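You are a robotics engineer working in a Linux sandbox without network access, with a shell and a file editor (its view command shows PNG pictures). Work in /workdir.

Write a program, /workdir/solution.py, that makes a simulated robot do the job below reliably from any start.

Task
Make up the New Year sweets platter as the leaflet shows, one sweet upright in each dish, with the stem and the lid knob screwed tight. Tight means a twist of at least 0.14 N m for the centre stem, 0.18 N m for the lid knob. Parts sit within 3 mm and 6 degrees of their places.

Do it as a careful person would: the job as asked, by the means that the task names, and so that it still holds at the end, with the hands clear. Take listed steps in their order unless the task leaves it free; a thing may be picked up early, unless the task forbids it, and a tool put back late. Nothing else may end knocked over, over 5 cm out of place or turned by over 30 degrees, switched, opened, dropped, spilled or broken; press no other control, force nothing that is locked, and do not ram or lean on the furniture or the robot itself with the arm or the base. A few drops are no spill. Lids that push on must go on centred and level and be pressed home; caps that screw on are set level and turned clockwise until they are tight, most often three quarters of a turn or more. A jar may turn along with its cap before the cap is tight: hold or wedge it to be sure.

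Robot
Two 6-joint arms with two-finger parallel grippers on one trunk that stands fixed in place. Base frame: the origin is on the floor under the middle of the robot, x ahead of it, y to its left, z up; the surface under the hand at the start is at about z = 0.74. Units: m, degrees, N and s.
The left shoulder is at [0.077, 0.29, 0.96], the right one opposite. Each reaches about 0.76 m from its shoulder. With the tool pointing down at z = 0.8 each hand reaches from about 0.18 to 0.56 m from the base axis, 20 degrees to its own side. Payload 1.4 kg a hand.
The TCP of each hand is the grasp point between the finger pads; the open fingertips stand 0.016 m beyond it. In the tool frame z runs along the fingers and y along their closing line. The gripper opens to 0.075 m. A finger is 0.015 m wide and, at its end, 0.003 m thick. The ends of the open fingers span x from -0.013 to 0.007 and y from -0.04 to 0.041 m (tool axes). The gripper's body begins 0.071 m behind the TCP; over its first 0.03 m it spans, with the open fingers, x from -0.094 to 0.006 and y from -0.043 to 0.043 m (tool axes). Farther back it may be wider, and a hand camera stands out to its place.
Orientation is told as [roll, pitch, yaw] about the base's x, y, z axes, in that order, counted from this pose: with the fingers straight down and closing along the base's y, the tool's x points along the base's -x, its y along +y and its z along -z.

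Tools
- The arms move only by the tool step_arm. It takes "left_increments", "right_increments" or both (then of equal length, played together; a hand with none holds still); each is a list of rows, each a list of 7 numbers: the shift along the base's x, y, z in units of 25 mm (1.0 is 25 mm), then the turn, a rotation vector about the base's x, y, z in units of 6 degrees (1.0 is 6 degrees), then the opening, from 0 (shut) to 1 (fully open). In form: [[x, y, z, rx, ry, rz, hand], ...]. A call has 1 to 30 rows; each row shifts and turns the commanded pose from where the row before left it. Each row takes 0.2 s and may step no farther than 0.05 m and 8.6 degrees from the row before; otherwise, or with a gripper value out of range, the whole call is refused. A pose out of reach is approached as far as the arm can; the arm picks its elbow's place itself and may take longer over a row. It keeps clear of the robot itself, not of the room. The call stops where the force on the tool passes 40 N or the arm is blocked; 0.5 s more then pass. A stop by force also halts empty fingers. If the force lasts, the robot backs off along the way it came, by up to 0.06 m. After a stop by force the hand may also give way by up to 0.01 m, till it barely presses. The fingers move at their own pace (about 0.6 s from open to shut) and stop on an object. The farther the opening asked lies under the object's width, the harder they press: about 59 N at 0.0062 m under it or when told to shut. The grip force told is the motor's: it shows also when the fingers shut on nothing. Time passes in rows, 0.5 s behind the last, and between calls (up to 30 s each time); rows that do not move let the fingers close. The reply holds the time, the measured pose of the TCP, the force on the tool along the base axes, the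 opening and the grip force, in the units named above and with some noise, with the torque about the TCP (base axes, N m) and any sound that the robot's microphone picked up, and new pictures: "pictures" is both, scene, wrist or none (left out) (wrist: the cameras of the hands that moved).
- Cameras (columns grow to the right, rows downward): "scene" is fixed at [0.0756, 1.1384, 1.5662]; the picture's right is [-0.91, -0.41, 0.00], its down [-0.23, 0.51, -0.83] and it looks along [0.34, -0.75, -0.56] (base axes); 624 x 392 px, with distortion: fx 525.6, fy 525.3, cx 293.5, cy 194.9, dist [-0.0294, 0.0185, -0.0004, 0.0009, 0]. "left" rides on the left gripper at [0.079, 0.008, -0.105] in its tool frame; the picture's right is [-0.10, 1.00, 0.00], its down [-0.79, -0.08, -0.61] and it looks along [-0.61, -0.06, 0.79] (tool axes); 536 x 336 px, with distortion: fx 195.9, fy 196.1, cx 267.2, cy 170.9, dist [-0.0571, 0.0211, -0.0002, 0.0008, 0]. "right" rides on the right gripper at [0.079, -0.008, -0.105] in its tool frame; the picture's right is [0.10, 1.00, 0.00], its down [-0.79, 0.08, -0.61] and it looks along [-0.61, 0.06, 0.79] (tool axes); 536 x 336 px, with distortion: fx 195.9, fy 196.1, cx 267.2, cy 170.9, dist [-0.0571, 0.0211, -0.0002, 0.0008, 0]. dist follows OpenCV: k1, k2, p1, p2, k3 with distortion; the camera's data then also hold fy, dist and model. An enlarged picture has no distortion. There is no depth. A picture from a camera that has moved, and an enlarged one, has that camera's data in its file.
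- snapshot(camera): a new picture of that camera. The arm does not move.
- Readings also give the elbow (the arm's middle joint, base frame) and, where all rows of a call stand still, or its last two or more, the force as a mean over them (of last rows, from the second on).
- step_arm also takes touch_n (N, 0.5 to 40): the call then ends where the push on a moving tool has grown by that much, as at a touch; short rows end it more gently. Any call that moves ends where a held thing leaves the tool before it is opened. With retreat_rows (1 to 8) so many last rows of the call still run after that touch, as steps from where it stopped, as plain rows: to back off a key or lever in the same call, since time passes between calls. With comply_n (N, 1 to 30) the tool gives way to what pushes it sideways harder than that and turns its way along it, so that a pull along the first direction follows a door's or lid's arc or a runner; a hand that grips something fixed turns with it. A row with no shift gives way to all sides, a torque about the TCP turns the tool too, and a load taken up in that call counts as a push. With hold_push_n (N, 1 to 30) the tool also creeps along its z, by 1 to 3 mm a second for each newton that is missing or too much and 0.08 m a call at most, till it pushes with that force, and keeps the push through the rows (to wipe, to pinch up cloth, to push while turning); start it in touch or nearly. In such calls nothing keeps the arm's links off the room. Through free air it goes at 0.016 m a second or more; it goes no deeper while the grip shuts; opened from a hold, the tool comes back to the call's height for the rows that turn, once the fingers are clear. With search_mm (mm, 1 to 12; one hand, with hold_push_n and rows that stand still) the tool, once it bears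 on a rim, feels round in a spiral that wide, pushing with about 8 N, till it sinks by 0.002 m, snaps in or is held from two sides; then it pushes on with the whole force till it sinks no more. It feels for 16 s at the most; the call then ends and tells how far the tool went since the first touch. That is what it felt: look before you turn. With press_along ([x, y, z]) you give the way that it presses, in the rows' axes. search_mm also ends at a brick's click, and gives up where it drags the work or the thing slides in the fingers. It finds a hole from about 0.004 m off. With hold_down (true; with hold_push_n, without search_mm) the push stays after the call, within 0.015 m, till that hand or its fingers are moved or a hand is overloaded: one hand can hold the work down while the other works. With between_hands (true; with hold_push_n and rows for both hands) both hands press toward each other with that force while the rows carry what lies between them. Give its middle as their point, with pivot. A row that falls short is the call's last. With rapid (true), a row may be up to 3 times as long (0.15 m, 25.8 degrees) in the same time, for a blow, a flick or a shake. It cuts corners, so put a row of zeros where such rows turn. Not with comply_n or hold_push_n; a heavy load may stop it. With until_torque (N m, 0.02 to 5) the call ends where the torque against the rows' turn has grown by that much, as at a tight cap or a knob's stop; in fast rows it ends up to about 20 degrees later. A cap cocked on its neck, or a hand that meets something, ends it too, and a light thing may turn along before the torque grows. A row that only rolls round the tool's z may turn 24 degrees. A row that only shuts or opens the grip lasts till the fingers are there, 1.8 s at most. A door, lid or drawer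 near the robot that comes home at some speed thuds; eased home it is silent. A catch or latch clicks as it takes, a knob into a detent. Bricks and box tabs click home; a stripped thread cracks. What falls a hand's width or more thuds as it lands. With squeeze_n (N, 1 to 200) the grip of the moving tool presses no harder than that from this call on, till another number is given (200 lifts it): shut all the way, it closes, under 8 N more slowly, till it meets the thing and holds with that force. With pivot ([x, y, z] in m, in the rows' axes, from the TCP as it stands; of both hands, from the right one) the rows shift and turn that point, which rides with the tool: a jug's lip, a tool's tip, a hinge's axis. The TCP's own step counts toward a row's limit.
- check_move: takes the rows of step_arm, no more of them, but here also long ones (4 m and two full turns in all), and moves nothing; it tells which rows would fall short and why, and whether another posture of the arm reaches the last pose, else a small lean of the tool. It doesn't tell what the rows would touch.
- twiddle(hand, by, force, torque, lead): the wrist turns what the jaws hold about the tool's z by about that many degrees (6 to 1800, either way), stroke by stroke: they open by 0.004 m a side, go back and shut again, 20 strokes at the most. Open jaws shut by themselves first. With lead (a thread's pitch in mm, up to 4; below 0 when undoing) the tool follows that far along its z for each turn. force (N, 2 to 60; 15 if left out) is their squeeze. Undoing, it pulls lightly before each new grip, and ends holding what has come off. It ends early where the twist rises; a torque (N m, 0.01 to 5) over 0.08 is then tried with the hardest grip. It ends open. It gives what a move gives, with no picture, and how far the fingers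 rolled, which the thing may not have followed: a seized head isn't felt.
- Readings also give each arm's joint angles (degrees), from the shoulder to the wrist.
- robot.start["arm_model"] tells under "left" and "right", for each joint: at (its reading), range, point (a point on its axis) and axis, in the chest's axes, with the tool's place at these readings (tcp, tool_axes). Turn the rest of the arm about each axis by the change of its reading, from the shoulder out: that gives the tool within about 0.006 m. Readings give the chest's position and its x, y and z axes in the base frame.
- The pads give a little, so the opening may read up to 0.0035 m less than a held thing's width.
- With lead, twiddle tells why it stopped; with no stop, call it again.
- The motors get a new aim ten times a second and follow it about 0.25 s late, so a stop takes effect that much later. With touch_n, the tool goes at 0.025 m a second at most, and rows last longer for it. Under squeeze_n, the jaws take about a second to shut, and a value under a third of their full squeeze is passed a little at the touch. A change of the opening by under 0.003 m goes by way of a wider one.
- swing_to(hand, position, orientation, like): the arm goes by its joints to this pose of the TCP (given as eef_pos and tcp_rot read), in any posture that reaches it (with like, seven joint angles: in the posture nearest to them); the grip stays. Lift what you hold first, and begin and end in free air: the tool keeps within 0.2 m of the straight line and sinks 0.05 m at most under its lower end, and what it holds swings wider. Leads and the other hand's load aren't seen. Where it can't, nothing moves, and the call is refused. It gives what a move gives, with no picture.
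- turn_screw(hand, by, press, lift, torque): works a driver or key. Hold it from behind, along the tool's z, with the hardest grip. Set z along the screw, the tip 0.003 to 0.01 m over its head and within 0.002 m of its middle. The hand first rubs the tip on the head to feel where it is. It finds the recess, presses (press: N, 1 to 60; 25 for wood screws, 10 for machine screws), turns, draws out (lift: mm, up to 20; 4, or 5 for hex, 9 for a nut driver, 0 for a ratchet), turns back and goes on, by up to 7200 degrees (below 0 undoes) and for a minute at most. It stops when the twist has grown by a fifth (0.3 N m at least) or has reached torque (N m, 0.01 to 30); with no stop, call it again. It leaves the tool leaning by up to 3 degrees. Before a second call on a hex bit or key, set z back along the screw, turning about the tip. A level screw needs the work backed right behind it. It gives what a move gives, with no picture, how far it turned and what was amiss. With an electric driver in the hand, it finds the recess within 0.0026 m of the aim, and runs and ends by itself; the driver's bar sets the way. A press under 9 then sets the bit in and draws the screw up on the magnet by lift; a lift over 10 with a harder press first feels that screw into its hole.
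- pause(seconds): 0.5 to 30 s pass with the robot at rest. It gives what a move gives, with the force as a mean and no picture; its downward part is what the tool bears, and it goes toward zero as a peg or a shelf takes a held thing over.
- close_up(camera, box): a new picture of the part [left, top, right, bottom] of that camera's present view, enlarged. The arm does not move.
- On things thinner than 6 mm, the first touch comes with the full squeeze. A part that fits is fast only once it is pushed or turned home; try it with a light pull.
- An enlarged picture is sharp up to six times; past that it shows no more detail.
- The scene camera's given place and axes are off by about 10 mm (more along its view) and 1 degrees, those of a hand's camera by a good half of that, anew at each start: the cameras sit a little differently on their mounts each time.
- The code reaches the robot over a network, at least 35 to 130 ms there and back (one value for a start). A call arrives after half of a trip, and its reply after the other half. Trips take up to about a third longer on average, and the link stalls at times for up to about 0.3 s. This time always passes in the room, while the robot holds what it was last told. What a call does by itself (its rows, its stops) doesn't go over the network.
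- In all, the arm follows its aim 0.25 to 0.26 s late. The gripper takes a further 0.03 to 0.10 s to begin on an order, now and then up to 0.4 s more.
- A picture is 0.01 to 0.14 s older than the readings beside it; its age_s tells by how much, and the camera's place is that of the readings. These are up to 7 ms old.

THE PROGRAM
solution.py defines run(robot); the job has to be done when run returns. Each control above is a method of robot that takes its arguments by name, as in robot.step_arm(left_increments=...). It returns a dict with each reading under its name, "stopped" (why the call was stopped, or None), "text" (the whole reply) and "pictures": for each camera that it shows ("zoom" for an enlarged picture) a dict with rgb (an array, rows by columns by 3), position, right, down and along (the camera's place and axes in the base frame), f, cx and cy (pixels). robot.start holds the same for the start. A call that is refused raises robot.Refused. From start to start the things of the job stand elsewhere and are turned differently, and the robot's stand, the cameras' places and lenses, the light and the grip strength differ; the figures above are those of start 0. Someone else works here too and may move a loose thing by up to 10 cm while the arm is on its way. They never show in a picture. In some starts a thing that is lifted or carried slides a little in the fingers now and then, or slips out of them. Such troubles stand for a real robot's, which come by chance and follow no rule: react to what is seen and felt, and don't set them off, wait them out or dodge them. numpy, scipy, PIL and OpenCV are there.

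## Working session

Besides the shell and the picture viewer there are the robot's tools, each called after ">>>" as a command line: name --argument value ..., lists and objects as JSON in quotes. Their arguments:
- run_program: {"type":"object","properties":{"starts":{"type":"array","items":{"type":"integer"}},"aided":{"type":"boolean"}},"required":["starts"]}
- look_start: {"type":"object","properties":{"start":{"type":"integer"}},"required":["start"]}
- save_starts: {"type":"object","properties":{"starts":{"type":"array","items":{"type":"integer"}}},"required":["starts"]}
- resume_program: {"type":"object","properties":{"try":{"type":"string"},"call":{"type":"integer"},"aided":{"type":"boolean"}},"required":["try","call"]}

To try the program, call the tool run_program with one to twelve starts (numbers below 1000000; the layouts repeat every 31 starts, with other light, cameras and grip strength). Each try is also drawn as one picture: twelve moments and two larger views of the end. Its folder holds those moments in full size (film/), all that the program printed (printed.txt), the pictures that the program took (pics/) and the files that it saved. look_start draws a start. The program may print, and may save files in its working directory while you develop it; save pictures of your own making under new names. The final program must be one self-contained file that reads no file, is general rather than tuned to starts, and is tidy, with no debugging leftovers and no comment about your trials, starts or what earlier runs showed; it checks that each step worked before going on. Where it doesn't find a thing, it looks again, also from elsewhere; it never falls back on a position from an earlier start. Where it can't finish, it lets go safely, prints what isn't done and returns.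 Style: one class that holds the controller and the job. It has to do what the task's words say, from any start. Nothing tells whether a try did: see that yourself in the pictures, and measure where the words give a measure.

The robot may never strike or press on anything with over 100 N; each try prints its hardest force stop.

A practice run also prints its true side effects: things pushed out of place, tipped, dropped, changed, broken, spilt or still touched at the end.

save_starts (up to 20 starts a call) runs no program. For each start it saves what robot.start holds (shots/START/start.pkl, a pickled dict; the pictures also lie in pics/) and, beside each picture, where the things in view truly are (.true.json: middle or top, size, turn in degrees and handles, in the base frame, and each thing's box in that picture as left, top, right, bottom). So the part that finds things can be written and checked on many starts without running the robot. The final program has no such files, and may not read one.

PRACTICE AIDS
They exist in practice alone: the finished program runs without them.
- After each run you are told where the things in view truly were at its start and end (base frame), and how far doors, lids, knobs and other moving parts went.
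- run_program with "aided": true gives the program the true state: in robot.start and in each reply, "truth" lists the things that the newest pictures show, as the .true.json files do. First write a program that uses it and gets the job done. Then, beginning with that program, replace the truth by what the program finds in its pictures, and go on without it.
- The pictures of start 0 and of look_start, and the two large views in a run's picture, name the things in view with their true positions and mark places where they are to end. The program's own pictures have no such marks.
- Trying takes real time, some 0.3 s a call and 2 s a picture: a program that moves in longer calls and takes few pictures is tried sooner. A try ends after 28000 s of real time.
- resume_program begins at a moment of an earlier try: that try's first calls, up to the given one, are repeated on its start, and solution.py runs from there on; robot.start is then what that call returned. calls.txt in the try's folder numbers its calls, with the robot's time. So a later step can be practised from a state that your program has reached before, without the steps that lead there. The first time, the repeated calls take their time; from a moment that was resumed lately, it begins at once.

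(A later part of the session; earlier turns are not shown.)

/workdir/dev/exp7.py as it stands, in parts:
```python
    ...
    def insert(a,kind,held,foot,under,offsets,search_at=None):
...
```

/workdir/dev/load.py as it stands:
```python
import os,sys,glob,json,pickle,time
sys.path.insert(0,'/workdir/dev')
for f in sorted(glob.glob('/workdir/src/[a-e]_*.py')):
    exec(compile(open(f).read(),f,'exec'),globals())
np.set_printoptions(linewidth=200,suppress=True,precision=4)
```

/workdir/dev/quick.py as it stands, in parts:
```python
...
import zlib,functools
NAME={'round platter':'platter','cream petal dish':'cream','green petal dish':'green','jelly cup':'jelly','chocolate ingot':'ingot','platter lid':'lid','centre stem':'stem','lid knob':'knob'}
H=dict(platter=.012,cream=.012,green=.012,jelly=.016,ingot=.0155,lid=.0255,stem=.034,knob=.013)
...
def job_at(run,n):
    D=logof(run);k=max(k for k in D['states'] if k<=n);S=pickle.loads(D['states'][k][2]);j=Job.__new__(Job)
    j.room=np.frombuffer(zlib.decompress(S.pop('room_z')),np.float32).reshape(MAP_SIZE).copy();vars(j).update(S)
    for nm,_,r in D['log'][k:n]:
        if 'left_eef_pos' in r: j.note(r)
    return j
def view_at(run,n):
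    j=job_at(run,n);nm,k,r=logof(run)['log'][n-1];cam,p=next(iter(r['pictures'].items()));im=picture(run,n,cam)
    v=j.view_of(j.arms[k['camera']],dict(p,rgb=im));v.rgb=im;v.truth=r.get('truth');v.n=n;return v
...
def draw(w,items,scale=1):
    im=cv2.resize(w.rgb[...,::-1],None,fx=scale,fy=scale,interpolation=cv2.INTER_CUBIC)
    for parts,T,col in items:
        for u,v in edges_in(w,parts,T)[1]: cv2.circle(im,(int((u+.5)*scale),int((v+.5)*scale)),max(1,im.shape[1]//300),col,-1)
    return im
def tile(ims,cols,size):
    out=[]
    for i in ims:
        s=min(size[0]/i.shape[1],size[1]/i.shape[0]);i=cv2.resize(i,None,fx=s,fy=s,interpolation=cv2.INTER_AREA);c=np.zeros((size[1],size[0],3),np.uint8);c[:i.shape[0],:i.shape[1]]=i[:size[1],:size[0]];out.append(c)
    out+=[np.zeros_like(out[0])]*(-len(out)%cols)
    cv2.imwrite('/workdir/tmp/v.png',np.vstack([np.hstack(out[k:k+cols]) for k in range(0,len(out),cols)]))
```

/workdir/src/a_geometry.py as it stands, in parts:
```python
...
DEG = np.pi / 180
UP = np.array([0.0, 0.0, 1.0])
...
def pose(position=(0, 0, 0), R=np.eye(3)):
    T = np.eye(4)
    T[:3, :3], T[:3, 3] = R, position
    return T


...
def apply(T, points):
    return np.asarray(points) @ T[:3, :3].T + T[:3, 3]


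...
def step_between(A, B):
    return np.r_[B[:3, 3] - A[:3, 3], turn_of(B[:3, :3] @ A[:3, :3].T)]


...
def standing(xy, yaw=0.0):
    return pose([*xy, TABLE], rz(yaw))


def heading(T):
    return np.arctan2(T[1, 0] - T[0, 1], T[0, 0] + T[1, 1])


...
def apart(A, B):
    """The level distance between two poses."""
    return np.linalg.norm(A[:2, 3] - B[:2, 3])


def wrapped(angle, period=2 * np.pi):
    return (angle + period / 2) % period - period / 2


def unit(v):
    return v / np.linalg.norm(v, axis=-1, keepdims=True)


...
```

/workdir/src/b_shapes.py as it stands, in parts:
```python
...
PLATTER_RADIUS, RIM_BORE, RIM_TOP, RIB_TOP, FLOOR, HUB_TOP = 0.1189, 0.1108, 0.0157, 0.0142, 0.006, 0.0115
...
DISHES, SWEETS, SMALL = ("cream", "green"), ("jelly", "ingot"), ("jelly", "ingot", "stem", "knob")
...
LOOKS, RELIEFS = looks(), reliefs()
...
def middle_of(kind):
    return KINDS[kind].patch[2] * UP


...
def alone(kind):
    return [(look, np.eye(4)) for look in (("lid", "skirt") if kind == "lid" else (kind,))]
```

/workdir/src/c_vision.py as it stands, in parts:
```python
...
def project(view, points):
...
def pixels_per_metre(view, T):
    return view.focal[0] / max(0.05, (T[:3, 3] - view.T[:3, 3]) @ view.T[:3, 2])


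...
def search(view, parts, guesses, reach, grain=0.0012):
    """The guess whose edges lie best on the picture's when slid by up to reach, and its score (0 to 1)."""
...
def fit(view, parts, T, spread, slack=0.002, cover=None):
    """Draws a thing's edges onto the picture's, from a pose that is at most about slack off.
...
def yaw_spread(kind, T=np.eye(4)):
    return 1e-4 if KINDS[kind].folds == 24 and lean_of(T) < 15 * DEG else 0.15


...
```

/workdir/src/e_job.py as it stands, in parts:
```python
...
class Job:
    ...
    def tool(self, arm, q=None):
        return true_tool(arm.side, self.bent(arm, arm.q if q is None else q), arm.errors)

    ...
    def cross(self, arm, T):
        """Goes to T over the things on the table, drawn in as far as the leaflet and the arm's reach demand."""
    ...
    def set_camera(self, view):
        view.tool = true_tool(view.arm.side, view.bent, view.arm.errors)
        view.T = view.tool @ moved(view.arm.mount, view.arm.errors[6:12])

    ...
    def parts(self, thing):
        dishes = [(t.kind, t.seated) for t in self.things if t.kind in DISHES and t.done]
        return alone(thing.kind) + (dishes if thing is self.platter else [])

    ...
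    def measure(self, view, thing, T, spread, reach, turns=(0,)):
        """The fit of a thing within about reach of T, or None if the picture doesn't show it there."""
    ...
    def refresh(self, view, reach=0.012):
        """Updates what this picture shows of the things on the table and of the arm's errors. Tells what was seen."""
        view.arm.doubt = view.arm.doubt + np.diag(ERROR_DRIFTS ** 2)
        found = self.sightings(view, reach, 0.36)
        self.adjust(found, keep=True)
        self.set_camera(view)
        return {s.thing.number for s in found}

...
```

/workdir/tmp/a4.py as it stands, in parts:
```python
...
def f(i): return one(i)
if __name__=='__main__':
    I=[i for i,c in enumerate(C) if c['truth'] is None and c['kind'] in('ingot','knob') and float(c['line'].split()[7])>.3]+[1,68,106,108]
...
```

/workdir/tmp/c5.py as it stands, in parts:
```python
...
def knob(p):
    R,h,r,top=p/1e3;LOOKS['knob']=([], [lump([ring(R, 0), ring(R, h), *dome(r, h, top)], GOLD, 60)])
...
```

```bash
cd /workdir; cat > tmp/k3.py <<'EOF'
import sys;sys.path.insert(0,'/workdir/dev')
from quick import *
import re
ims=[]
for run,n in (('024_start78',719),('024_start79',879),('024_start68',None),('024_start75',None)):
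    L=open(f'/workdir/runs/{run}/out.txt').read().split('\n')
    i=[k for k,l in enumerate(L) if re.search(r'carry \w+ knob.*seat',l)][0]
    n=[int(l.split()[0]) for l in L[i:] if 'look_after -> platter' in l][1]
    v=view_at(run,n);j=job_at(run,n);v.arm=j.arms[v.arm.side]
    for _ in range(2): j.refresh(v)
    lid=[t for t in j.things if t.kind=='lid'][0]
    ims+=[cv2.resize(v.rgb[...,::-1],None,fx=2,fy=2,interpolation=cv2.INTER_CUBIC),draw(v,[(j.parts(j.platter),j.platter.T,(0,255,0)),([('lid',np.eye(4))],lid.T,(255,0,0))],2)]
tile(ims[:4],2,(900,564))
EOF
python3 tmp/k3.py
```

```text
(no output)
```

View /workdir/tmp/v.png

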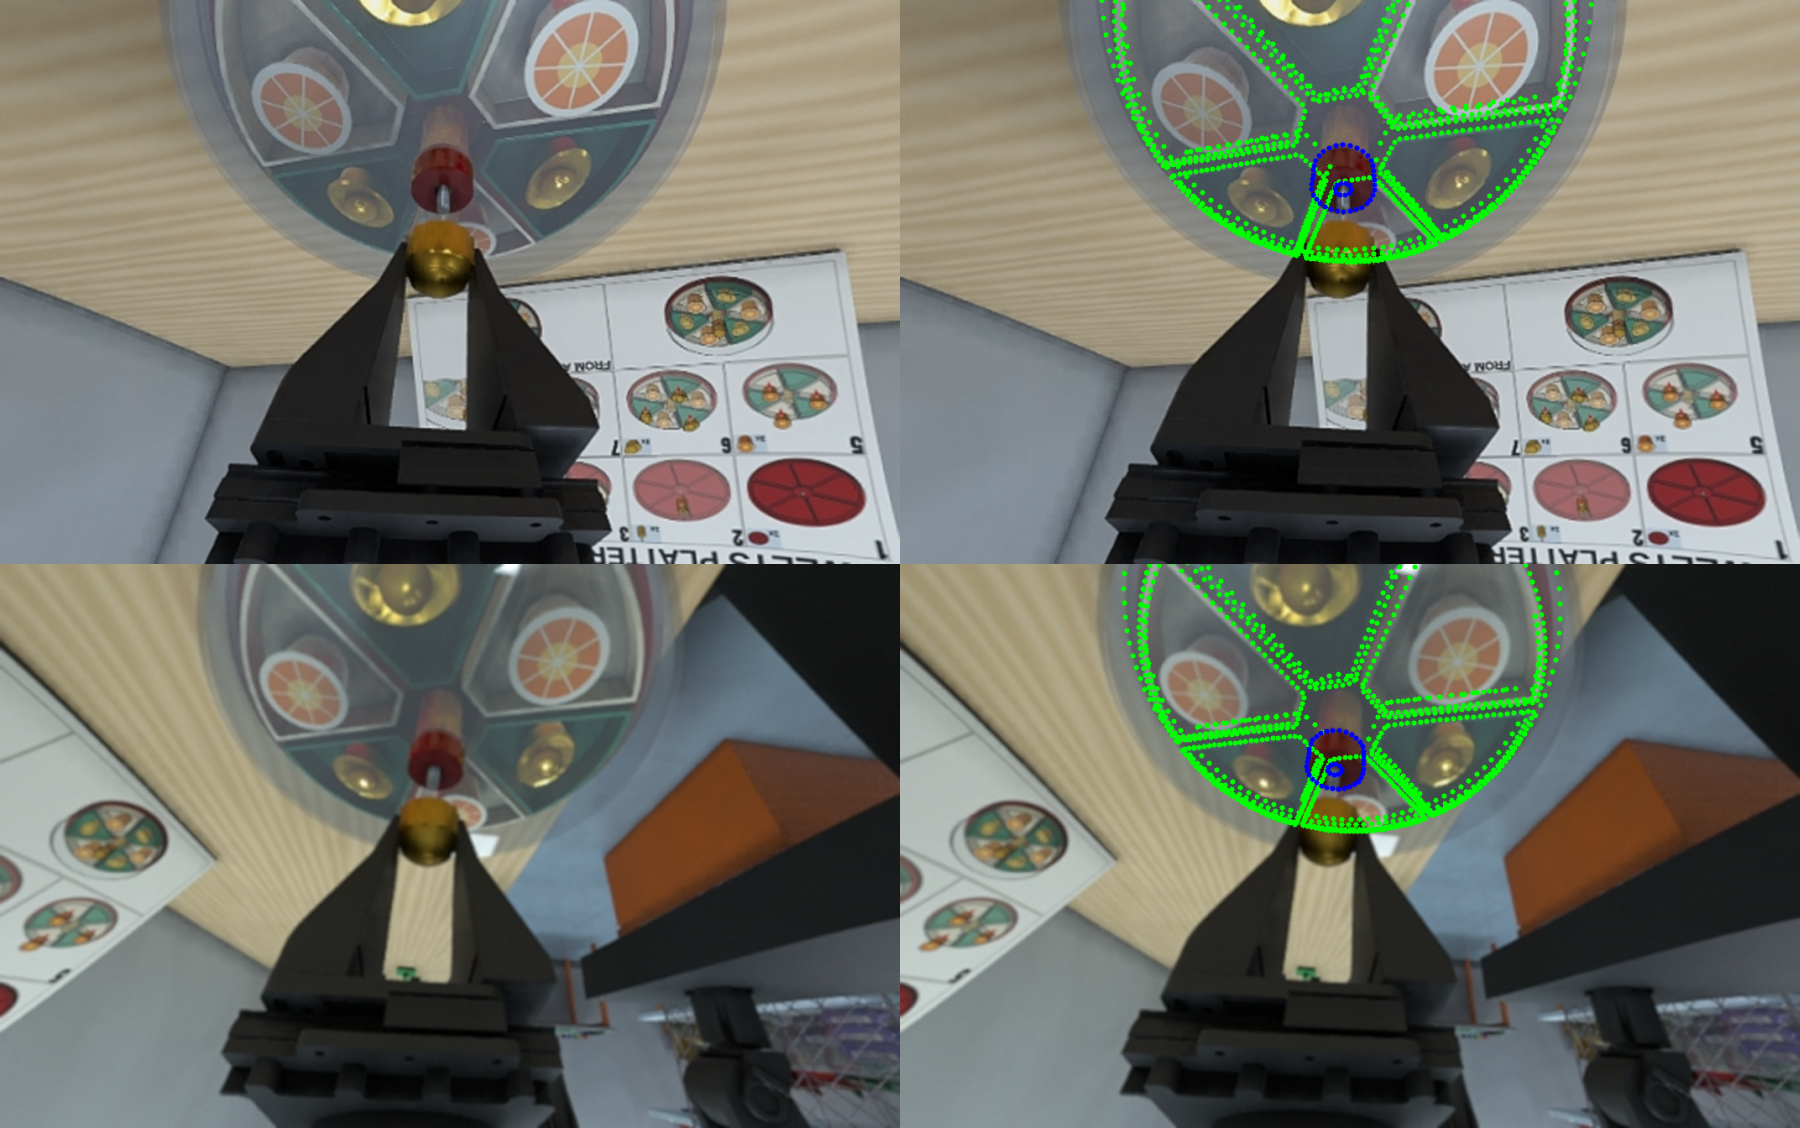

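```bash
cd /workdir; cat > tmp/k3.py <<'EOF'
import sys;sys.path.insert(0,'/workdir/dev')
from quick import *
import re
ims=[]
for f in sorted(glob.glob(f'/workdir/runs/{sys.argv[1]}_start*/out.txt')):
    run=f.split('/')[-2];L=open(f).read().split('\n')
    I=[k for k,l in enumerate(L) if re.search(r'carry \w+ knob.*seat',l)]
    if not I: continue
    i=I[0];ns=[int(l.split()[0]) for l in L[i:] if 'look_after -> platter' in l][:3]
    hs=[int(l.split()[0]) for l in L[i:] if 'check_hold' in l]
    j=job_at(run,ns[0]);out=[]
    for n in ns[:2]:
        if n+1 not in hs: continue
        v=view_at(run,n);a=j.arms[v.arm.side];a.q=v.arm.q;a.play=v.arm.play;a.width=v.arm.width;v.arm=a
        knob=j.things[-1];knob.lost=True
        for _ in range(2): j.refresh(v)
        lid=j.things[-2];P=j.platter.T
        T=P@pose(RIM_TOP*UP)
        fb=fit(v,[('lid',np.eye(4))],T,[.004,.004,1e-4,1e-4,1e-4,1e-4],.003)
        tr={NAME.get(t['name']):t for t in v.truth}
        d=unit((v.T[:3,3]-T[:3,3])*[1,1,0]);A=np.array([d,np.cross(UP,d)])
        # knob in zoom, free fit
        z=view_at(run,n+1);z.arm=a;j.set_camera(z);tk={NAME.get(t['name']):t for t in z.truth}.get('knob')
        if tk is None or 'platter' not in tr: continue
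        K=pose(np.r_[np.array(tk['centre'][:2])-tr['platter']['centre'][:2]+P[:2,3],tk['foot_top_z'][0]])
        fk=fit(z,alone('knob'),K,[.003]*3+[.03,.03,1e-4],.003)
        ray=unit(K[:3,3]+.013*UP-z.T[:3,3]);e=apply(fk.T,.013*UP)-K[:3,3]-.013*UP;e0=e-ray*e[2]/ray[2]
        print(run,n,'boss-axis (toward cam, left)',(A@(fb.T-T)[:3,3]*1e3).round(1),'m %.2f'%fb.match,'true lid-platter',(A[:,:2]@(np.array(tr['lid']['centre'][:2])-tr['platter']['centre'][:2])*1e3).round(1),'knob fit err at true z',(A@e0*1e3).round(1),'dz %.1f'%(e[2]*1e3),'m %.2f'%fk.match)
EOF
python3 tmp/k3.py 024
```

```text
024_start62 760 boss-axis (toward cam, left) [-1.6 -0.2] m 0.91 true lid-platter [-1.2 -0.7] knob fit err at true z [-1.6  0.3] dz 0.1 m 0.87
024_start62 773 boss-axis (toward cam, left) [-1.9 -0.1] m 0.91 true lid-platter [-1.2 -0.7] knob fit err at true z [-2.4  0.2] dz 0.7 m 0.87
024_start64 819 boss-axis (toward cam, left) [ 0.4 -1.2] m 0.56 true lid-platter [ 0.4 -0.9] knob fit err at true z [-1.7 -0.8] dz -1.8 m 0.64
024_start64 822 boss-axis (toward cam, left) [ 0.2 -1.1] m 0.57 true lid-platter [ 0.3 -0.9] knob fit err at true z [-1.9  0.2] dz -3.2 m 0.51
024_start66 882 boss-axis (toward cam, left) [-0.5 -0.7] m 0.87 true lid-platter [ 1.4 -0.3] knob fit err at true z [-2.5 -1.5] dz 0.1 m 0.89
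024_start66 886 boss-axis (toward cam, left) [-0.4 -0.6] m 0.87 true lid-platter [ 1.4 -0.2] knob fit err at true z [-2.7 -0.7] dz -0.1 m 0.89
024_start68 770 boss-axis (toward cam, left) [-0.7  1.2] m 0.87 true lid-platter [1.  0.3] knob fit err at true z [-3.   0.4] dz 0.2 m 0.77
024_start68 773 boss-axis (toward cam, left) [-0.6  1.1] m 0.87 true lid-platter [1.  0.3] knob fit err at true z [-1.8  0.8] dz -0.3 m 0.89
024_start69 712 boss-axis (toward cam, left) [-1.7  0.2] m 0.89 true lid-platter [0. 0.] knob fit err at true z [-2.8  0. ] dz 0.0 m 0.86
024_start69 715 boss-axis (toward cam, left) [-1.8  0.3] m 0.89 true lid-platter [0. 0.] knob fit err at true z [-1.9  0.2] dz -0.4 m 0.92
024_start75 779 boss-axis (toward cam, left) [-2.1 -1.1] m 0.89 true lid-platter [ 0.3 -1. ] knob fit err at true z [-2.5 -0.6] dz -0.3 m 0.86
024_start75 782 boss-axis (toward cam, left) [-2.1 -0.9] m 0.87 true lid-platter [ 0.3 -1. ] knob fit err at true z [-2.9 -1.2] dz -0.5 m 0.83
024_start76 893 boss-axis (toward cam, left) [-1.  -0.3] m 0.85 true lid-platter [ 1.  -0.2] knob fit err at true z [-3.1 -0.5] dz 0.8 m 0.85
024_start76 904 boss-axis (toward cam, left) [-0.9 -0.3] m 0.85 true lid-platter [ 1.  -0.2] knob fit err at true z [-2.7  0.6] dz 0.1 m 0.82
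024_start77 796 boss-axis (toward cam, left) [-1.9  0.5] m 0.93 true lid-platter [0. 1.] knob fit err at true z [-3.3 -0.7] dz 0.4 m 0.94
024_start77 804 boss-axis (toward cam, left) [-2.1  0.5] m 0.93 true lid-platter [0. 1.] knob fit err at true z [-0.2 -1.2] dz -1.3 m 0.89
024_start78 719 boss-axis (toward cam, left) [-0.7  1. ] m 0.91 true lid-platter [1.  0.2] knob fit err at true z [-2.5 -0.2] dz 0.4 m 0.85
024_start78 722 boss-axis (toward cam, left) [-0.8  1. ] m 0.87 true lid-platter [1.  0.3] knob fit err at true z [-3.3  0.7] dz 0.5 m 0.89
024_start79 879 boss-axis (toward cam, left) [-1.1 -1.2] m 0.85 true lid-platter [ 1. -1.] knob fit err at true z [-2.9 -0.2] dz -0.3 m 0.84
024_start79 882 boss-axis (toward cam, left) [-1.  -1.2] m 0.83 true lid-platter [ 1. -1.] knob fit err at true z [-1.  -1.3] dz -1.4 m 0.84
024_start80 900 boss-axis (toward cam, left) [-0.4 -0.3] m 0.91 true lid-platter [1. 0.] knob fit err at true z [-3.2  0.1] dz -0.2 m 0.79
024_start80 903 boss-axis (toward cam, left) [-0.2 -0.3] m 0.91 true lid-platter [1. 0.] knob fit err at true z [-2.6  0.4] dz -0.5 m 0.85
024_start81 783 boss-axis (toward cam, left) [-1.5  0.2] m 0.87 true lid-platter [0. 0.] knob fit err at true z [-2.7 -0.3] dz -0.6 m 0.89
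024_start81 786 boss-axis (toward cam, left) [-1.2  0.2] m 0.89 true lid-platter [0. 0.] knob fit err at true z [-2.3 -0.6] dz -1.1 m 0.89
```

```bash
cd /workdir; cat > tmp/k4.py <<'EOF'
import sys;sys.path.insert(0,'/workdir/dev')
from quick import *
ims=[]
for run,n in (('024_start62',760),('024_start64',819),('024_start66',882),('024_start68',770),('024_start75',779),('024_start76',893),('024_start79',879),('024_start80',900)):
    v=view_at(run,n);z=view_at(run,n+1)
    c=project(v,v.tool[:3,3]-.03*UP).astype(int)
    ims+=[cv2.resize(v.rgb[max(0,c[1]-55):c[1]+45,c[0]-35:c[0]+35,::-1],None,fx=4,fy=4,interpolation=cv2.INTER_CUBIC),z.rgb[...,::-1]]
tile(ims,8,(220,320))
EOF
python3 tmp/k4.py
```

```text
(no output)
```

View /workdir/tmp/v.png

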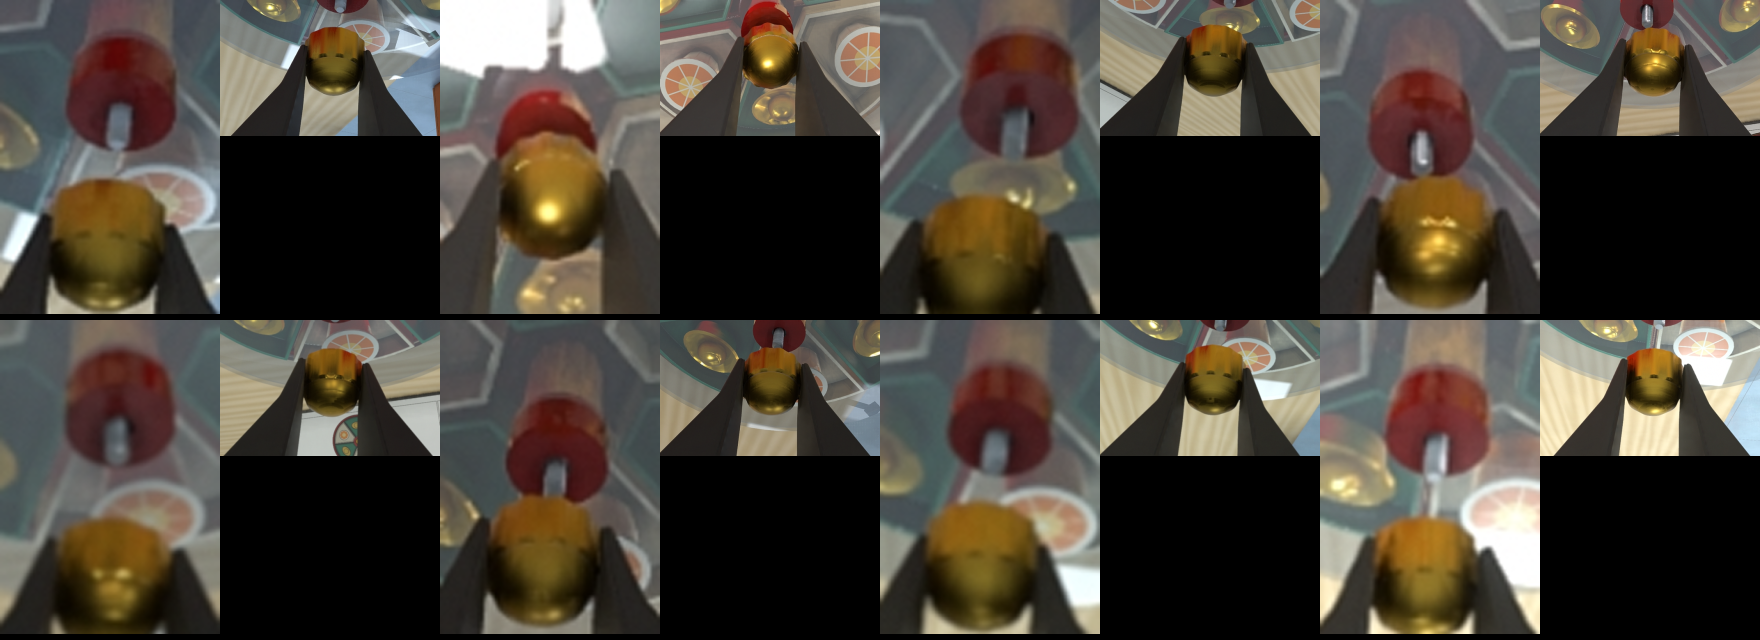

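```bash
cd /workdir; cat > tmp/k5.py <<'EOF'
import sys;sys.path.insert(0,'/workdir/dev')
from quick import *
import re,copy
cases=[]
for f in sorted(glob.glob(f'/workdir/runs/{sys.argv[1]}_start*/out.txt')):
  run=f.split('/')[-2];L=open(f).read().split('\n')
  hs=[int(l.split()[0]) for l in L if 'check_hold' in l]
  for i,l in enumerate(L):
    m=re.search(r'carry \w+ (knob|jelly|stem|lid|ingot)#(\d+).*seat',l)
    if not m: continue
    e=next((k for k in range(i+1,len(L)) if '== ' in L[k] or 'PRINT' in L[k]),len(L))
    ns=[int(l.split()[0]) for l in L[i:e] if 'look_after -> platter' in l];ns=[n for n in ns if n+1 in hs][:2]
    for n in ns[-1:]:
        j=job_at(run,n);v=view_at(run,n);z=view_at(run,n+1);a=j.arms[v.arm.side];v.arm=z.arm=a
        j.things[int(m[2])].lost=True;j.room=None
        for w in (v,z): w.image=np.float16(w.image);w.free=np.uint8(w.free)
        cases.append((run,n,m[1],j,v,z))
pickle.dump(cases,open('/workdir/tmp/hover_cases.pkl','wb'));print(len(cases))
EOF
python3 tmp/k5.py 024; ls -la tmp/hover_cases.pkl
cat > tmp/k6.py <<'EOF'
import sys;sys.path.insert(0,'/workdir/dev')
from quick import *
import copy
C=pickle.load(open('/workdir/tmp/hover_cases.pkl','rb'))
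def trial(kinds,change=None,show=False):
    out={}
    for case in C:
        if case[2] not in kinds: continue
        run,n,kind,j,v,z=copy.deepcopy(case)
        for w in (v,z): w.image=np.float32(w.image);w.free=np.float32(w.free)
        if change: change(j,v)
        for _ in range(2): j.refresh(v)
        P=j.platter.T;j.set_camera(z)
        tp=[t for t in v.truth if t['name']=='round platter'];tk=[t for t in z.truth if NAME.get(t['name'])==kind]
        if not tp or not tk: continue
        tk=max(tk,key=lambda t:t['centre'][2]);xy=np.array(tk['centre'][:2])-tp[0]['centre'][:2]
        dy=wrapped(heading(P)-(tp[0]['yaw']+90)*DEG,np.pi/3)
        K=standing(P[:2,3]+xy,tk['yaw']*DEG if kind=='ingot' else 0);h=dict(knob=.013,jelly=.016,stem=.034,lid=.0255,ingot=.0155)[kind];K[2,3]=tk['centre'][2]-h
        fk=fit(z,alone(kind),K,[.003]*3+[.03,.03,yaw_spread(kind)],.003)
        d=unit((z.T[:3,3]-K[:3,3])*[1,1,0]);A=np.array([d,np.cross(UP,d)])
        ray=unit(K[:3,3]+h*UP-z.T[:3,3]);e=apply(fk.T,h*UP)-K[:3,3]-h*UP;e0=e-ray*e[2]/ray[2]
        g=j.measure(v,j.platter,P,[.006]*3+[.02,.02,.15],.012)
        s=step_between(P,g.T) if g else np.zeros(6)
        if fk.match>.6: out.setdefault(kind,[]).append(np.r_[A@e0*1e3,e[2]*1e3,A@s[:3]*1e3,s[2]*1e3,A@s[3:]/DEG,g.match,np.arccos(-ray[2])/DEG])
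    for k,r in out.items():
        r=np.array(r);print(k,len(r),'err@z(to cam,left) dz | platter fit resid xy z tilt(2) match | angle\n  mean',r.mean(0).round(2),'\n  sd  ',r.std(0).round(2))
        if show: print(r.round(1))
if __name__=='__main__':
    trial(('knob','jelly','stem','lid','ingot'))
EOF
python3 tmp/k6.py
```

```text
115
-rw-r--r-- 1 agent agent 450323386 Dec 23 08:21 tmp/hover_cases.pkl
stem 11 err@z(to cam,left) dz | platter fit resid xy z tilt(2) match | angle
  mean [-0.93 -0.1   0.41  0.   -0.    0.    0.06 -0.05  0.93 55.79] 
  sd   [1.24 0.72 0.53 0.11 0.01 0.23 0.11 0.19 0.03 5.15]
jelly 34 err@z(to cam,left) dz | platter fit resid xy z tilt(2) match | angle
  mean [-1.29 -0.23  0.32 -0.07 -0.   -0.12 -0.02  0.04  0.88 48.3 ] 
  sd   [1.02 0.69 0.51 0.22 0.12 0.38 0.12 0.17 0.03 5.6 ]
ingot 40 err@z(to cam,left) dz | platter fit resid xy z tilt(2) match | angle
  mean [-1.34 -0.55 -0.21 -0.06  0.01 -0.12  0.08  0.09  0.9  49.06] 
  sd   [1.06 0.62 0.94 0.09 0.07 0.19 0.17 0.12 0.03 4.82]
lid 10 err@z(to cam,left) dz | platter fit resid xy z tilt(2) match | angle
  mean [-0.3  -0.01  0.23  0.13 -0.    0.29  0.16  0.24  0.87 48.77] 
  sd   [0.7  0.84 0.57 0.12 0.   0.26 0.2  0.14 0.05 1.47]
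knob 13 err@z(to cam,left) dz | platter fit resid xy z tilt(2) match | angle
  mean [-1.22 -0.23 -0.59 -0.08 -0.   -0.16  0.11  0.17  0.86 51.85] 
  sd   [0.87 0.78 1.14 0.18 0.01 0.39 0.13 0.17 0.04 8.33]
```

```bash
cd /workdir; cat > tmp/k7.py <<'EOF'
exec(open('/workdir/tmp/k6.py').read().split("if __name__")[0])
out={}
for case in C:
    run,n,kind,j,v,z=copy.deepcopy(case)
    if kind=='lid': continue
    for w in (v,z): w.image=np.float32(w.image);w.free=np.float32(w.free)
    for _ in range(2): j.refresh(v)
    P=j.platter.T;j.set_camera(z)
    tp=[t for t in v.truth if t['name']=='round platter'];tk=[t for t in z.truth if NAME.get(t['name'])==kind]
    if not tp or not tk: continue
    tk=max(tk,key=lambda t:t['centre'][2]);xy=np.array(tk['centre'][:2])-tp[0]['centre'][:2]
    K=standing(P[:2,3]+xy,tk['yaw']*DEG if kind=='ingot' else 0);h=dict(knob=.013,jelly=.016,stem=.034,lid=.0255,ingot=.0155)[kind];K[2,3]=tk['centre'][2]-h
    row=[]
    for w in (z,v):
        fk=fit(w,alone(kind),K,[.003]*3+[.03,.03,yaw_spread(kind)],.003)
        d=unit((z.T[:3,3]-K[:3,3])*[1,1,0]);A=np.array([d,np.cross(UP,d)])
        ray=unit(K[:3,3]+h*UP-z.T[:3,3]);e=apply(fk.T,h*UP)-K[:3,3]-h*UP;e0=e-ray*e[2]/ray[2]
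        row+=[*(A@e0*1e3)[:2],e[2]*1e3,fk.match]
    # things already seated in the same view, at known z
    if min(row[3],row[7])>.6: out.setdefault(kind,[]).append(row+[np.linalg.norm(z.T[:3,3]-v.T[:3,3])*1e3])
    for t in j.things:
        if t.done and t.kind in SWEETS:
            c=[u for u in v.truth if NAME.get(u['name'])==t.kind]
            if not c: continue
            u=min(c,key=lambda u:np.hypot(*(P[:2,3]+np.array(u['centre'][:2])-tp[0]['centre'][:2]-t.T[:2,3])))
            K=t.T.copy();K[:2,3]=P[:2,3]+np.array(u['centre'][:2])-tp[0]['centre'][:2]
            if apart(K,t.T)>.01: continue
            f=j.measure(v,t,K,[.004,.004,.0001,.002,.002,yaw_spread(t.kind)],.004)
            if f and f.match>.6 and f.shown>.7:
                d=unit((v.T[:3,3]-K[:3,3])*[1,1,0]);A=np.array([d,np.cross(UP,d)]);ray=unit(K[:3,3]-v.T[:3,3]);ang=np.arccos(-ray[2])/DEG
                out.setdefault('seated '+t.kind+(' steep' if ang<30 else ' flat'),[]).append([*(A@(f.T-K)[:3,3]*1e3)[:2],ang,f.match])
for k,r in sorted(out.items()):
    r=np.array(r);print(k,len(r),'\n  mean',r.mean(0).round(2),'\n  sd  ',r.std(0).round(2))
EOF
python3 tmp/k7.py
```

```text
ingot 40 
  mean [-1.34 -0.55 -0.21  0.78 -1.04 -0.36 -1.21  0.84  0.06] 
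  sd   [1.06 0.62 0.94 0.07 1.11 0.63 0.89 0.07 0.09]
jelly 28 
  mean [-1.07 -0.26  0.26  0.74 -1.    0.02 -1.19  0.7   0.05] 
  sd   [0.92 0.71 0.52 0.07 0.89 0.7  0.63 0.08 0.04]
knob 13 
  mean [-1.22 -0.23 -0.59  0.85 -0.65  0.09 -2.22  0.97  0.18] 
  sd   [0.87 0.78 1.14 0.04 0.98 0.69 1.22 0.05 0.32]
seated ingot flat 27 
  mean [-1.39  0.07 40.24  0.87] 
  sd   [1.09 0.56 2.94 0.08]
seated ingot steep 8 
  mean [-1.04 -0.16 19.47  0.82] 
  sd   [1.08 0.7  6.98 0.11]
seated jelly flat 68 
  mean [-1.04 -0.13 47.46  0.95] 
  sd   [0.95 0.85 7.16 0.05]
seated jelly steep 52 
  mean [-0.54 -0.18 23.11  0.98] 
  sd   [0.77 0.93 4.24 0.04]
stem 11 
  mean [-0.93 -0.1   0.41  0.78 -0.54  0.19 -0.52  0.87  0.12] 
  sd   [1.24 0.72 0.53 0.07 1.17 0.72 0.56 0.06 0.24]
```

```bash
cd /workdir; cat > tmp/k8.py <<'EOF'
exec(open('/workdir/tmp/k6.py').read().split("if __name__")[0])
import load
G=vars(load);base=copy.deepcopy(LOOKS)
def setup(dp=0,dd=0,scale={}):
    for k in base:
        cr,lu=copy.deepcopy(base[k])
        for c in cr:
            c[:,2]+={'platter':dp,'cream':dd,'green':dd}.get(k,0)
            if k in scale: c[:,:2]*=scale[k]
        if k in scale: lu=[((p-middle_of(k))*scale[k]+middle_of(k),c,n) for p,c,n in lu]
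        LOOKS[k]=(cr,lu)
def ev(label):
  out={}
  for case in C:
    run,n,kind,j,v,z=copy.deepcopy(case)
    for w in (v,z): w.image=np.float32(w.image);w.free=np.float32(w.free)
    v.arm.doubt=v.arm.doubt*4
    for _ in range(3): j.refresh(v)
    P=j.platter.T;j.set_camera(z)
    tp=[t for t in v.truth if t['name']=='round platter'];tk=[t for t in z.truth if NAME.get(t['name'])==kind]
    if not tp or not tk: continue
    tk=max(tk,key=lambda t:t['centre'][2]);xy=np.array(tk['centre'][:2])-tp[0]['centre'][:2]
    K=standing(P[:2,3]+xy,tk['yaw']*DEG if kind=='ingot' else 0);h=dict(knob=.013,jelly=.016,stem=.034,lid=.0255,ingot=.0155)[kind];K[2,3]=tk['centre'][2]-h
    fk=fit(z,alone(kind),K,[.003]*3+[.03,.03,yaw_spread(kind)],.003)
    d=unit((z.T[:3,3]-K[:3,3])*[1,1,0]);A=np.array([d,np.cross(UP,d)])
    ray=unit(K[:3,3]+h*UP-z.T[:3,3]);e=apply(fk.T,h*UP)-K[:3,3]-h*UP;e0=e-ray*e[2]/ray[2]
    if fk.match>.6: out.setdefault(kind,[]).append([*(A@e0*1e3)[:2],e[2]*1e3,(A@e*1e3)[0],fk.match])
    for t in j.things:
        if t.done and t.kind in SWEETS+DISHES:
            c=[u for u in v.truth if NAME.get(u['name'])==t.kind]
            if not c: continue
            u=min(c,key=lambda u:np.hypot(*(P[:2,3]+np.array(u['centre'][:2])-tp[0]['centre'][:2]-t.T[:2,3])))
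            K=t.T.copy();K[:2,3]=P[:2,3]+np.array(u['centre'][:2])-tp[0]['centre'][:2]
            if apart(K,t.T)>.01: continue
            f=j.measure(v,t,K,[.004,.004,.0001,.002,.002,yaw_spread(t.kind)],.004)
            if f and f.match>.6 and f.shown>.7:
                d=unit((v.T[:3,3]-K[:3,3])*[1,1,0]);A=np.array([d,np.cross(UP,d)]);ray=unit(K[:3,3]-v.T[:3,3]);ang=np.arccos(-ray[2])/DEG
                out.setdefault('seated '+t.kind+(' steep' if ang<30 else ' flat'),[]).append([*(A@(f.T-K)[:3,3]*1e3)[:2],ang,f.match])
  print('==',label)
  for k,r in sorted(out.items()):
    r=np.array(r);print(f'{k:20s}',len(r),'mean',r.mean(0).round(2),'sd',r.std(0).round(2)[:4])
if __name__=='__main__':
  for a in eval(sys.argv[1]): setup(*a);ev(a)
EOF
python3 tmp/k8.py "[(0,0),(-.001,-.001),(0,-.001)]"
```

```text
== (0, 0)
ingot                40 mean [-1.49 -0.52 -0.05 -1.64  0.79] sd [1.09 0.59 0.9  1.23]
jelly                33 mean [-1.35 -0.23  0.41 -0.85  0.74] sd [0.96 0.68 0.34 0.93]
knob                 13 mean [-1.49 -0.12 -0.42 -2.35  0.84] sd [0.84 0.73 1.19 1.19]
lid                  10 mean [-0.32  0.14 -0.02 -0.34  0.68] sd [0.77 0.9  0.51 0.65]
seated cream flat    108 mean [ 0.14 -0.06 41.33  0.93] sd [0.82 0.68 6.54 0.1 ]
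seated cream steep   41 mean [-0.33 -0.04 23.2   0.96] sd [0.87 0.9  4.93 0.09]
seated green flat    93 mean [-0.06  0.18 42.11  0.91] sd [0.84 0.76 7.39 0.08]
seated green steep   21 mean [-0.12  0.03 22.76  0.96] sd [0.47 0.63 5.4  0.06]
seated ingot flat    35 mean [-1.53  0.07 39.54  0.89] sd [1.21 0.72 3.43 0.08]
seated ingot steep   11 mean [-0.69 -0.22 20.68  0.84] sd [1.17 0.83 6.44 0.11]
seated jelly flat    83 mean [-1.04 -0.15 45.86  0.95] sd [0.96 0.83 7.61 0.04]
seated jelly steep   62 mean [-0.7  -0.12 23.43  0.98] sd [0.87 0.9  4.1  0.04]
stem                 11 mean [-0.85 -0.1   0.39 -0.17  0.78] sd [1.12 0.67 0.48 0.73]
== (-0.001, -0.001)
ingot                40 mean [-0.48 -0.52 -0.9  -1.64  0.78] sd [1.12 0.61 0.98 1.32]
jelly                33 mean [-0.36 -0.24 -0.42 -0.82  0.74] sd [0.93 0.69 0.34 0.93]
knob                 13 mean [-0.32 -0.09 -1.27 -2.31  0.85] sd [0.87 0.74 1.19 1.19]
lid                  10 mean [ 0.72  0.08 -0.88 -0.29  0.68] sd [0.81 0.89 0.53 0.61]
seated cream flat    106 mean [ 0.07 -0.03 41.21  0.92] sd [0.81 0.69 6.61 0.1 ]
seated cream steep   40 mean [-0.34 -0.06 22.85  0.97] sd [0.89 0.86 4.8  0.08]
seated green flat    100 mean [-0.11  0.13 41.81  0.91] sd [0.83 0.74 7.2  0.08]
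seated green steep   21 mean [-0.16  0.02 22.84  0.96] sd [0.48 0.62 5.41 0.06]
seated ingot flat    35 mean [-0.59  0.05 39.67  0.84] sd [1.24 0.75 3.43 0.1 ]
seated ingot steep   10 mean [-0.41 -0.36 20.58  0.81] sd [1.23 0.82 6.74 0.1 ]
seated jelly flat    81 mean [ 0.24 -0.14 45.82  0.95] sd [0.86 0.82 7.63 0.04]
seated jelly steep   62 mean [-0.23 -0.12 23.53  0.99] sd [0.85 0.89 4.12 0.03]
stem                 11 mean [ 0.55 -0.09 -0.52 -0.16  0.77] sd [1.06 0.68 0.49 0.72]
== (0, -0.001)
ingot                40 mean [-0.52 -0.51 -0.87 -1.64  0.79] sd [1.11 0.59 0.97 1.28]
jelly                33 mean [-0.4  -0.24 -0.37 -0.8   0.74] sd [0.93 0.69 0.35 0.93]
knob                 13 mean [-0.31 -0.11 -1.21 -2.27  0.85] sd [0.88 0.72 1.33 1.27]
lid                  10 mean [ 0.72  0.09 -0.87 -0.27  0.68] sd [0.79 0.88 0.53 0.6 ]
seated cream flat    106 mean [ 0.07 -0.03 41.2   0.92] sd [0.81 0.7  6.6  0.1 ]
seated cream steep   40 mean [-0.34 -0.06 22.85  0.97] sd [0.89 0.86 4.8  0.08]
seated green flat    99 mean [-0.11  0.14 41.82  0.91] sd [0.83 0.75 7.23 0.08]
seated green steep   21 mean [-0.16  0.03 22.84  0.97] sd [0.47 0.61 5.41 0.06]
seated ingot flat    35 mean [-0.57  0.04 39.67  0.84] sd [1.24 0.74 3.43 0.11]
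seated ingot steep   10 mean [-0.44 -0.37 20.58  0.8 ] sd [1.18 0.81 6.74 0.11]
seated jelly flat    81 mean [ 0.23 -0.14 45.81  0.96] sd [0.85 0.83 7.62 0.04]
seated jelly steep   62 mean [-0.23 -0.12 23.52  0.99] sd [0.86 0.89 4.12 0.03]
stem                 11 mean [-0.8  -0.11  0.31 -0.24  0.78] sd [1.08 0.68 0.51 0.8 ]
```

```bash
cd /workdir; python3 tmp/k8.py "[(-.0004,-.0011,dict(knob=.982,ingot=.987,jelly=.994))]"
```

```text
== (-0.0004, -0.0011, {'knob': 0.982, 'ingot': 0.987, 'jelly': 0.994})
ingot                40 mean [-0.33 -0.53 -0.09 -0.53  0.78] sd [1.14 0.61 0.97 1.5 ]
jelly                34 mean [-0.17 -0.25 -0.02 -0.18  0.74] sd [0.91 0.68 0.32 0.9 ]
knob                 13 mean [-0.19 -0.11  0.1  -0.41  0.86] sd [0.87 0.72 1.33 0.91]
lid                  8 mean [ 0.55  0.24 -0.8  -0.35  0.69] sd [0.65 0.73 0.44 0.62]
seated cream flat    106 mean [ 0.07 -0.03 41.22  0.92] sd [0.81 0.7  6.61 0.1 ]
seated cream steep   39 mean [-0.28 -0.04 22.79  0.97] sd [0.81 0.86 4.85 0.08]
seated green flat    101 mean [-0.1   0.13 41.64  0.91] sd [0.85 0.74 7.1  0.08]
seated green steep   21 mean [-0.17  0.03 22.85  0.96] sd [0.47 0.61 5.41 0.06]
seated ingot flat    34 mean [-0.69  0.03 39.64  0.93] sd [1.19 0.72 3.47 0.06]
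seated ingot steep   11 mean [-0.34 -0.15 20.76  0.89] sd [1.04 0.82 6.45 0.1 ]
seated jelly flat    82 mean [ 0.36 -0.13 45.84  0.95] sd [0.86 0.82 7.58 0.05]
seated jelly steep   62 mean [-0.16 -0.12 23.53  0.98] sd [0.85 0.88 4.13 0.04]
stem                 11 mean [-0.3  -0.17  0.01 -0.18  0.77] sd [1.07 0.65 0.52 0.82]
```

```bash
cd /workdir; cat > tmp/k9.py <<'EOF'
exec(open('/workdir/tmp/k8.py').read().split("if __name__")[0].replace("split(\"if","split('if __name__')[0])#"))  if 0 else None
import sys;sys.argv=['x','[]']
exec(open('/workdir/tmp/k8.py').read())
setup(-.0004,-.0011,dict(knob=.982,ingot=.987,jelly=.994))
ims=[]
for case in [c for c in C if c[2]=='ingot'][::3][:12]:
    run,n,kind,j,v,z=copy.deepcopy(case)
    for w in (v,z): w.image=np.float32(w.image);w.free=np.float32(w.free)
    for _ in range(3): j.refresh(v)
    P=j.platter.T;j.set_camera(z)
    tp=[t for t in v.truth if t['name']=='round platter'];tk=max([t for t in z.truth if NAME.get(t['name'])==kind],key=lambda t:t['centre'][2])
    K=standing(P[:2,3]+np.array(tk['centre'][:2])-tp[0]['centre'][:2],tk['yaw']*DEG);K[2,3]=tk['centre'][2]-.0155
    fk=fit(z,alone(kind),K,[.003]*3+[.03,.03,yaw_spread(kind)],.003)
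    im=draw(z,[(alone(kind),fk.T,(0,0,255))]);c=project(z,K[:3,3]+.016*UP).astype(int);s=int(.036*pixels_per_metre(z,K))
    im=cv2.resize(im[max(0,c[1]-s):c[1]+s,max(0,c[0]-s):c[0]+s],(400,400),interpolation=cv2.INTER_CUBIC)
    cv2.putText(im,str(((apply(fk.T,.0155*UP)-K[:3,3]-.0155*UP)@z.T[:3,:3]*1e3).round(1))+' t%d'%tk['tilt'],(4,20),0,.6,(255,0,0),2);ims.append(im)
tile(ims,4,(400,400))
EOF
python3 tmp/k9.py
```

```text
(no output)
```

View /workdir/tmp/v.png

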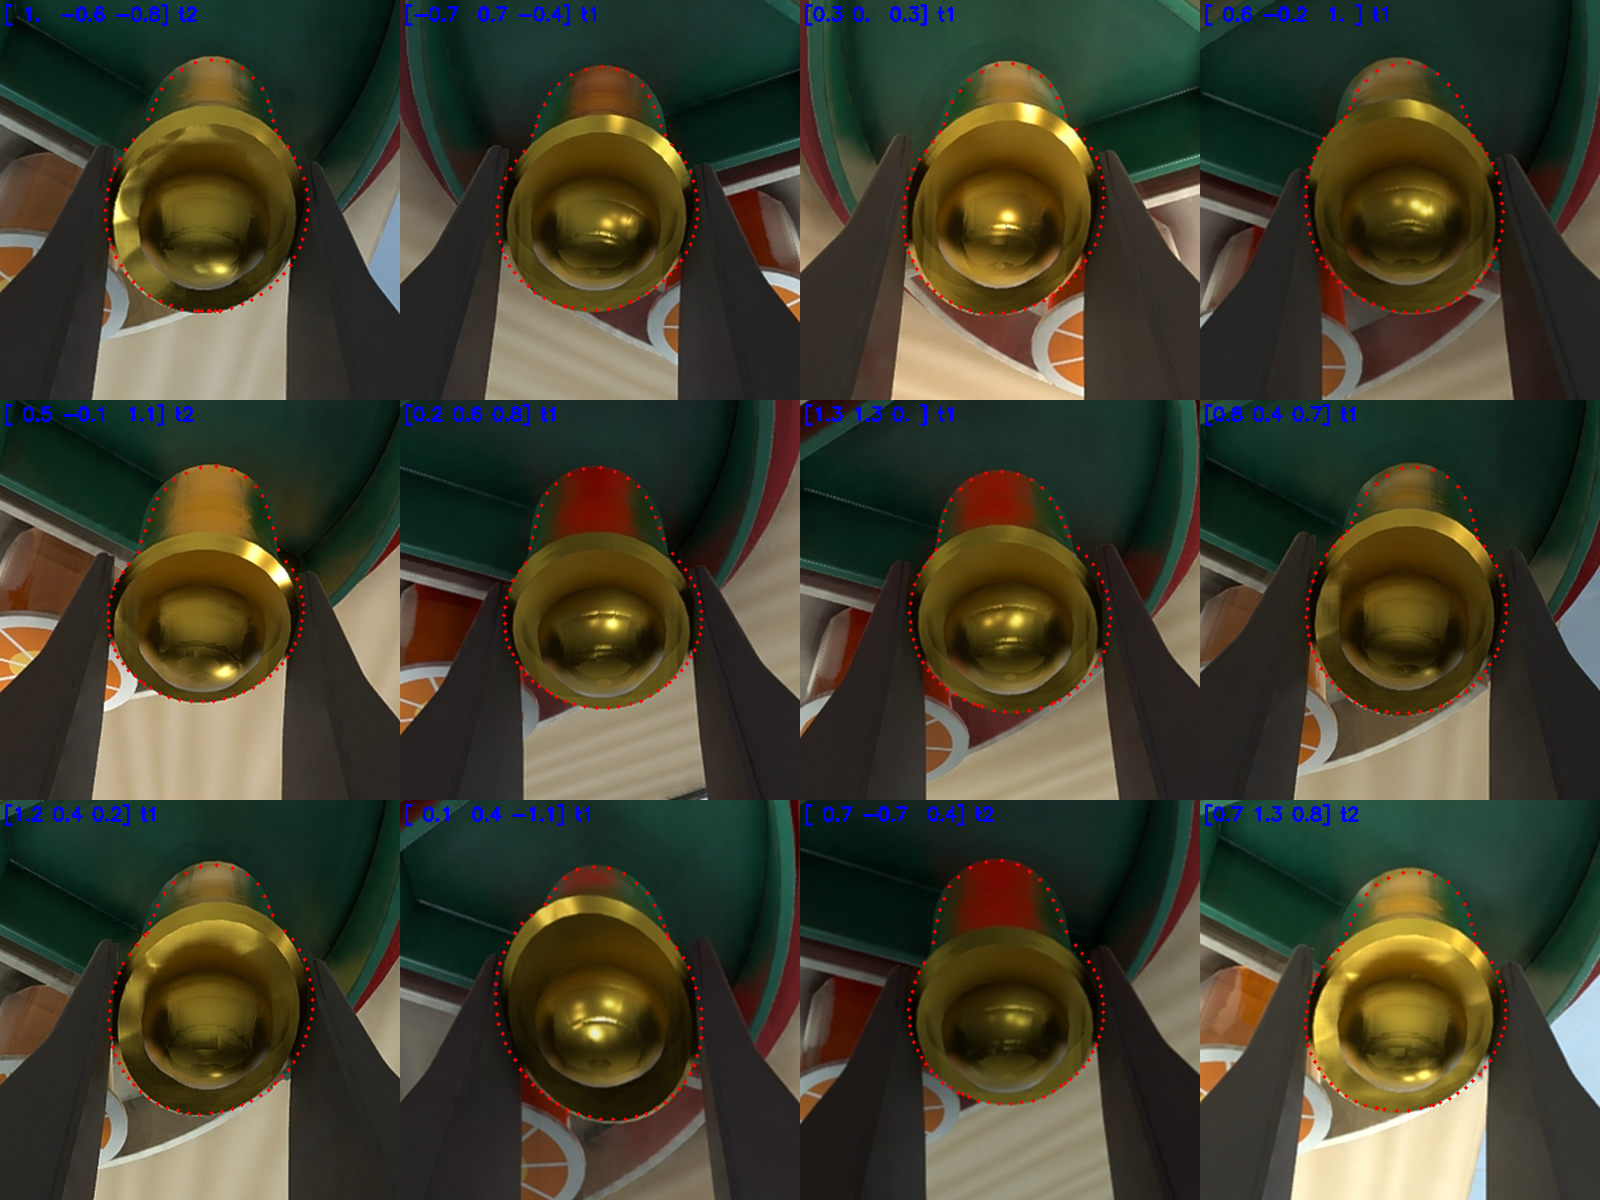

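```bash
cd /workdir
for k in jelly ingot; do grep -h "check_seat -> $k" runs/024_start*/out.txt | sed 's/.*\[//; s/\]//' | awk '{d=sqrt($1*$1+$2*$2); printf "%.1f ",d; s+=d*d; n++} END {print " rms",sqrt(s/n)}'; done
for r in 76 64 80; do awk '/carry .* lid.*seat/{p=1} /== advance/{p=0} p&&/land aimed|plunge/' runs/024_start$r/out.txt | sed 's/  */ /g; s/F \[.*//' | grep land | cut -c1-110; done; cat dev/ed.py
```

```text
1.0 0.2 1.9 0.8 0.7 1.0 1.4 1.2 0.3 1.2 0.7 1.0 0.7 1.8 1.4 0.9 0.4 0.4 1.1 0.8 1.2 0.6 1.7 0.5 0.3 1.1 1.2 1.3 0.4 1.1 1.1 0.4 2.1 1.4 0.5 0.3  rms 1.06575
0.3 1.8 1.9 0.6 1.3 1.0 2.0 1.4 0.5 0.4 1.8 0.7 0.6 0.9 0.9 0.6 1.4 1.3 0.4 0.7 1.2 1.3 1.6 0.6 0.9 1.4 0.7 0.4 1.3 1.1 1.9 1.1 1.0 1.6 0.8 1.7  rms 1.19977
 817 1572.8 land aimed [-0.6 -0.9 0.2] sank -3.6 of 8.0 end [ 0.1 -0.7 3.6] q6 -74 
 827 1585.4 land aimed [-0. -0.1 0. ] sank 1.6 of 8.0 end [-0.3 -0.2 -1.6] q6 -67 
 839 1601.0 land aimed [-0. -0.1 0. ] sank 1.2 of 8.0 end [-0.5 -0.1 -1.2] q6 -71 
 850 1618.0 land aimed [0. 0.3 0. ] sank 1.3 of 8.0 end [-0.5 0.4 -1.3] q6 -68 
 860 1632.8 land aimed [-0.1 -0.1 0. ] sank 1.4 of 8.0 end [-0.7 -0.8 -1.4] q6 -68 
 869 1646.3 land aimed [ 0.2 -0.5 -0.1] sank 1.2 of 8.0 end [-0.5 -0.5 -1.2] q6 -68 
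 877 1658.5 land aimed [ 0.1 -0.1 -0. ] sank 9.8 of 8.0 end [-1.2 -0.1 -9.8] q6 -69 
 738 1371.3 land aimed [-0.1 -0.5 0. ] sank -1.6 of 8.0 end [ 0.6 -0.5 1.6] q6 -52 
 748 1383.4 land aimed [-0.1 -0.3 0. ] sank 5.8 of 8.0 end [-1. -0.3 -5.8] q6 -51 
 876 1604.9 land aimed [ 0.3 -0.5 -0.1] sank -2.0 of 8.0 end [ 1.4 -0.5 2. ] q6 -33 
 884 1615.9 land aimed [-0.3 0.1 0.1] sank 6.9 of 8.0 end [-0.3 0.2 -6.9] q6 -33 
def sub(p,*pairs):
    p='/workdir/'+p;s=open(p).read()
    for a,b in zip(pairs[::2],pairs[1::2]):
        assert s.count(a)==1,(p,a,s.count(a));s=s.replace(a,b)
    open(p,'w').write(s)
def between(p,a,b,new):
    p='/workdir/'+p;s=open(p).read();assert s.count(a)==1,(a,s.count(a));i=s.index(a);j=s.index(b,i+1) if b else len(s);open(p,'w').write(s[:i]+new+s[j:])
A,B,C,D,E='src/a_geometry.py src/b_shapes.py src/c_vision.py src/d_plan.py src/e_job.py'.split()
```

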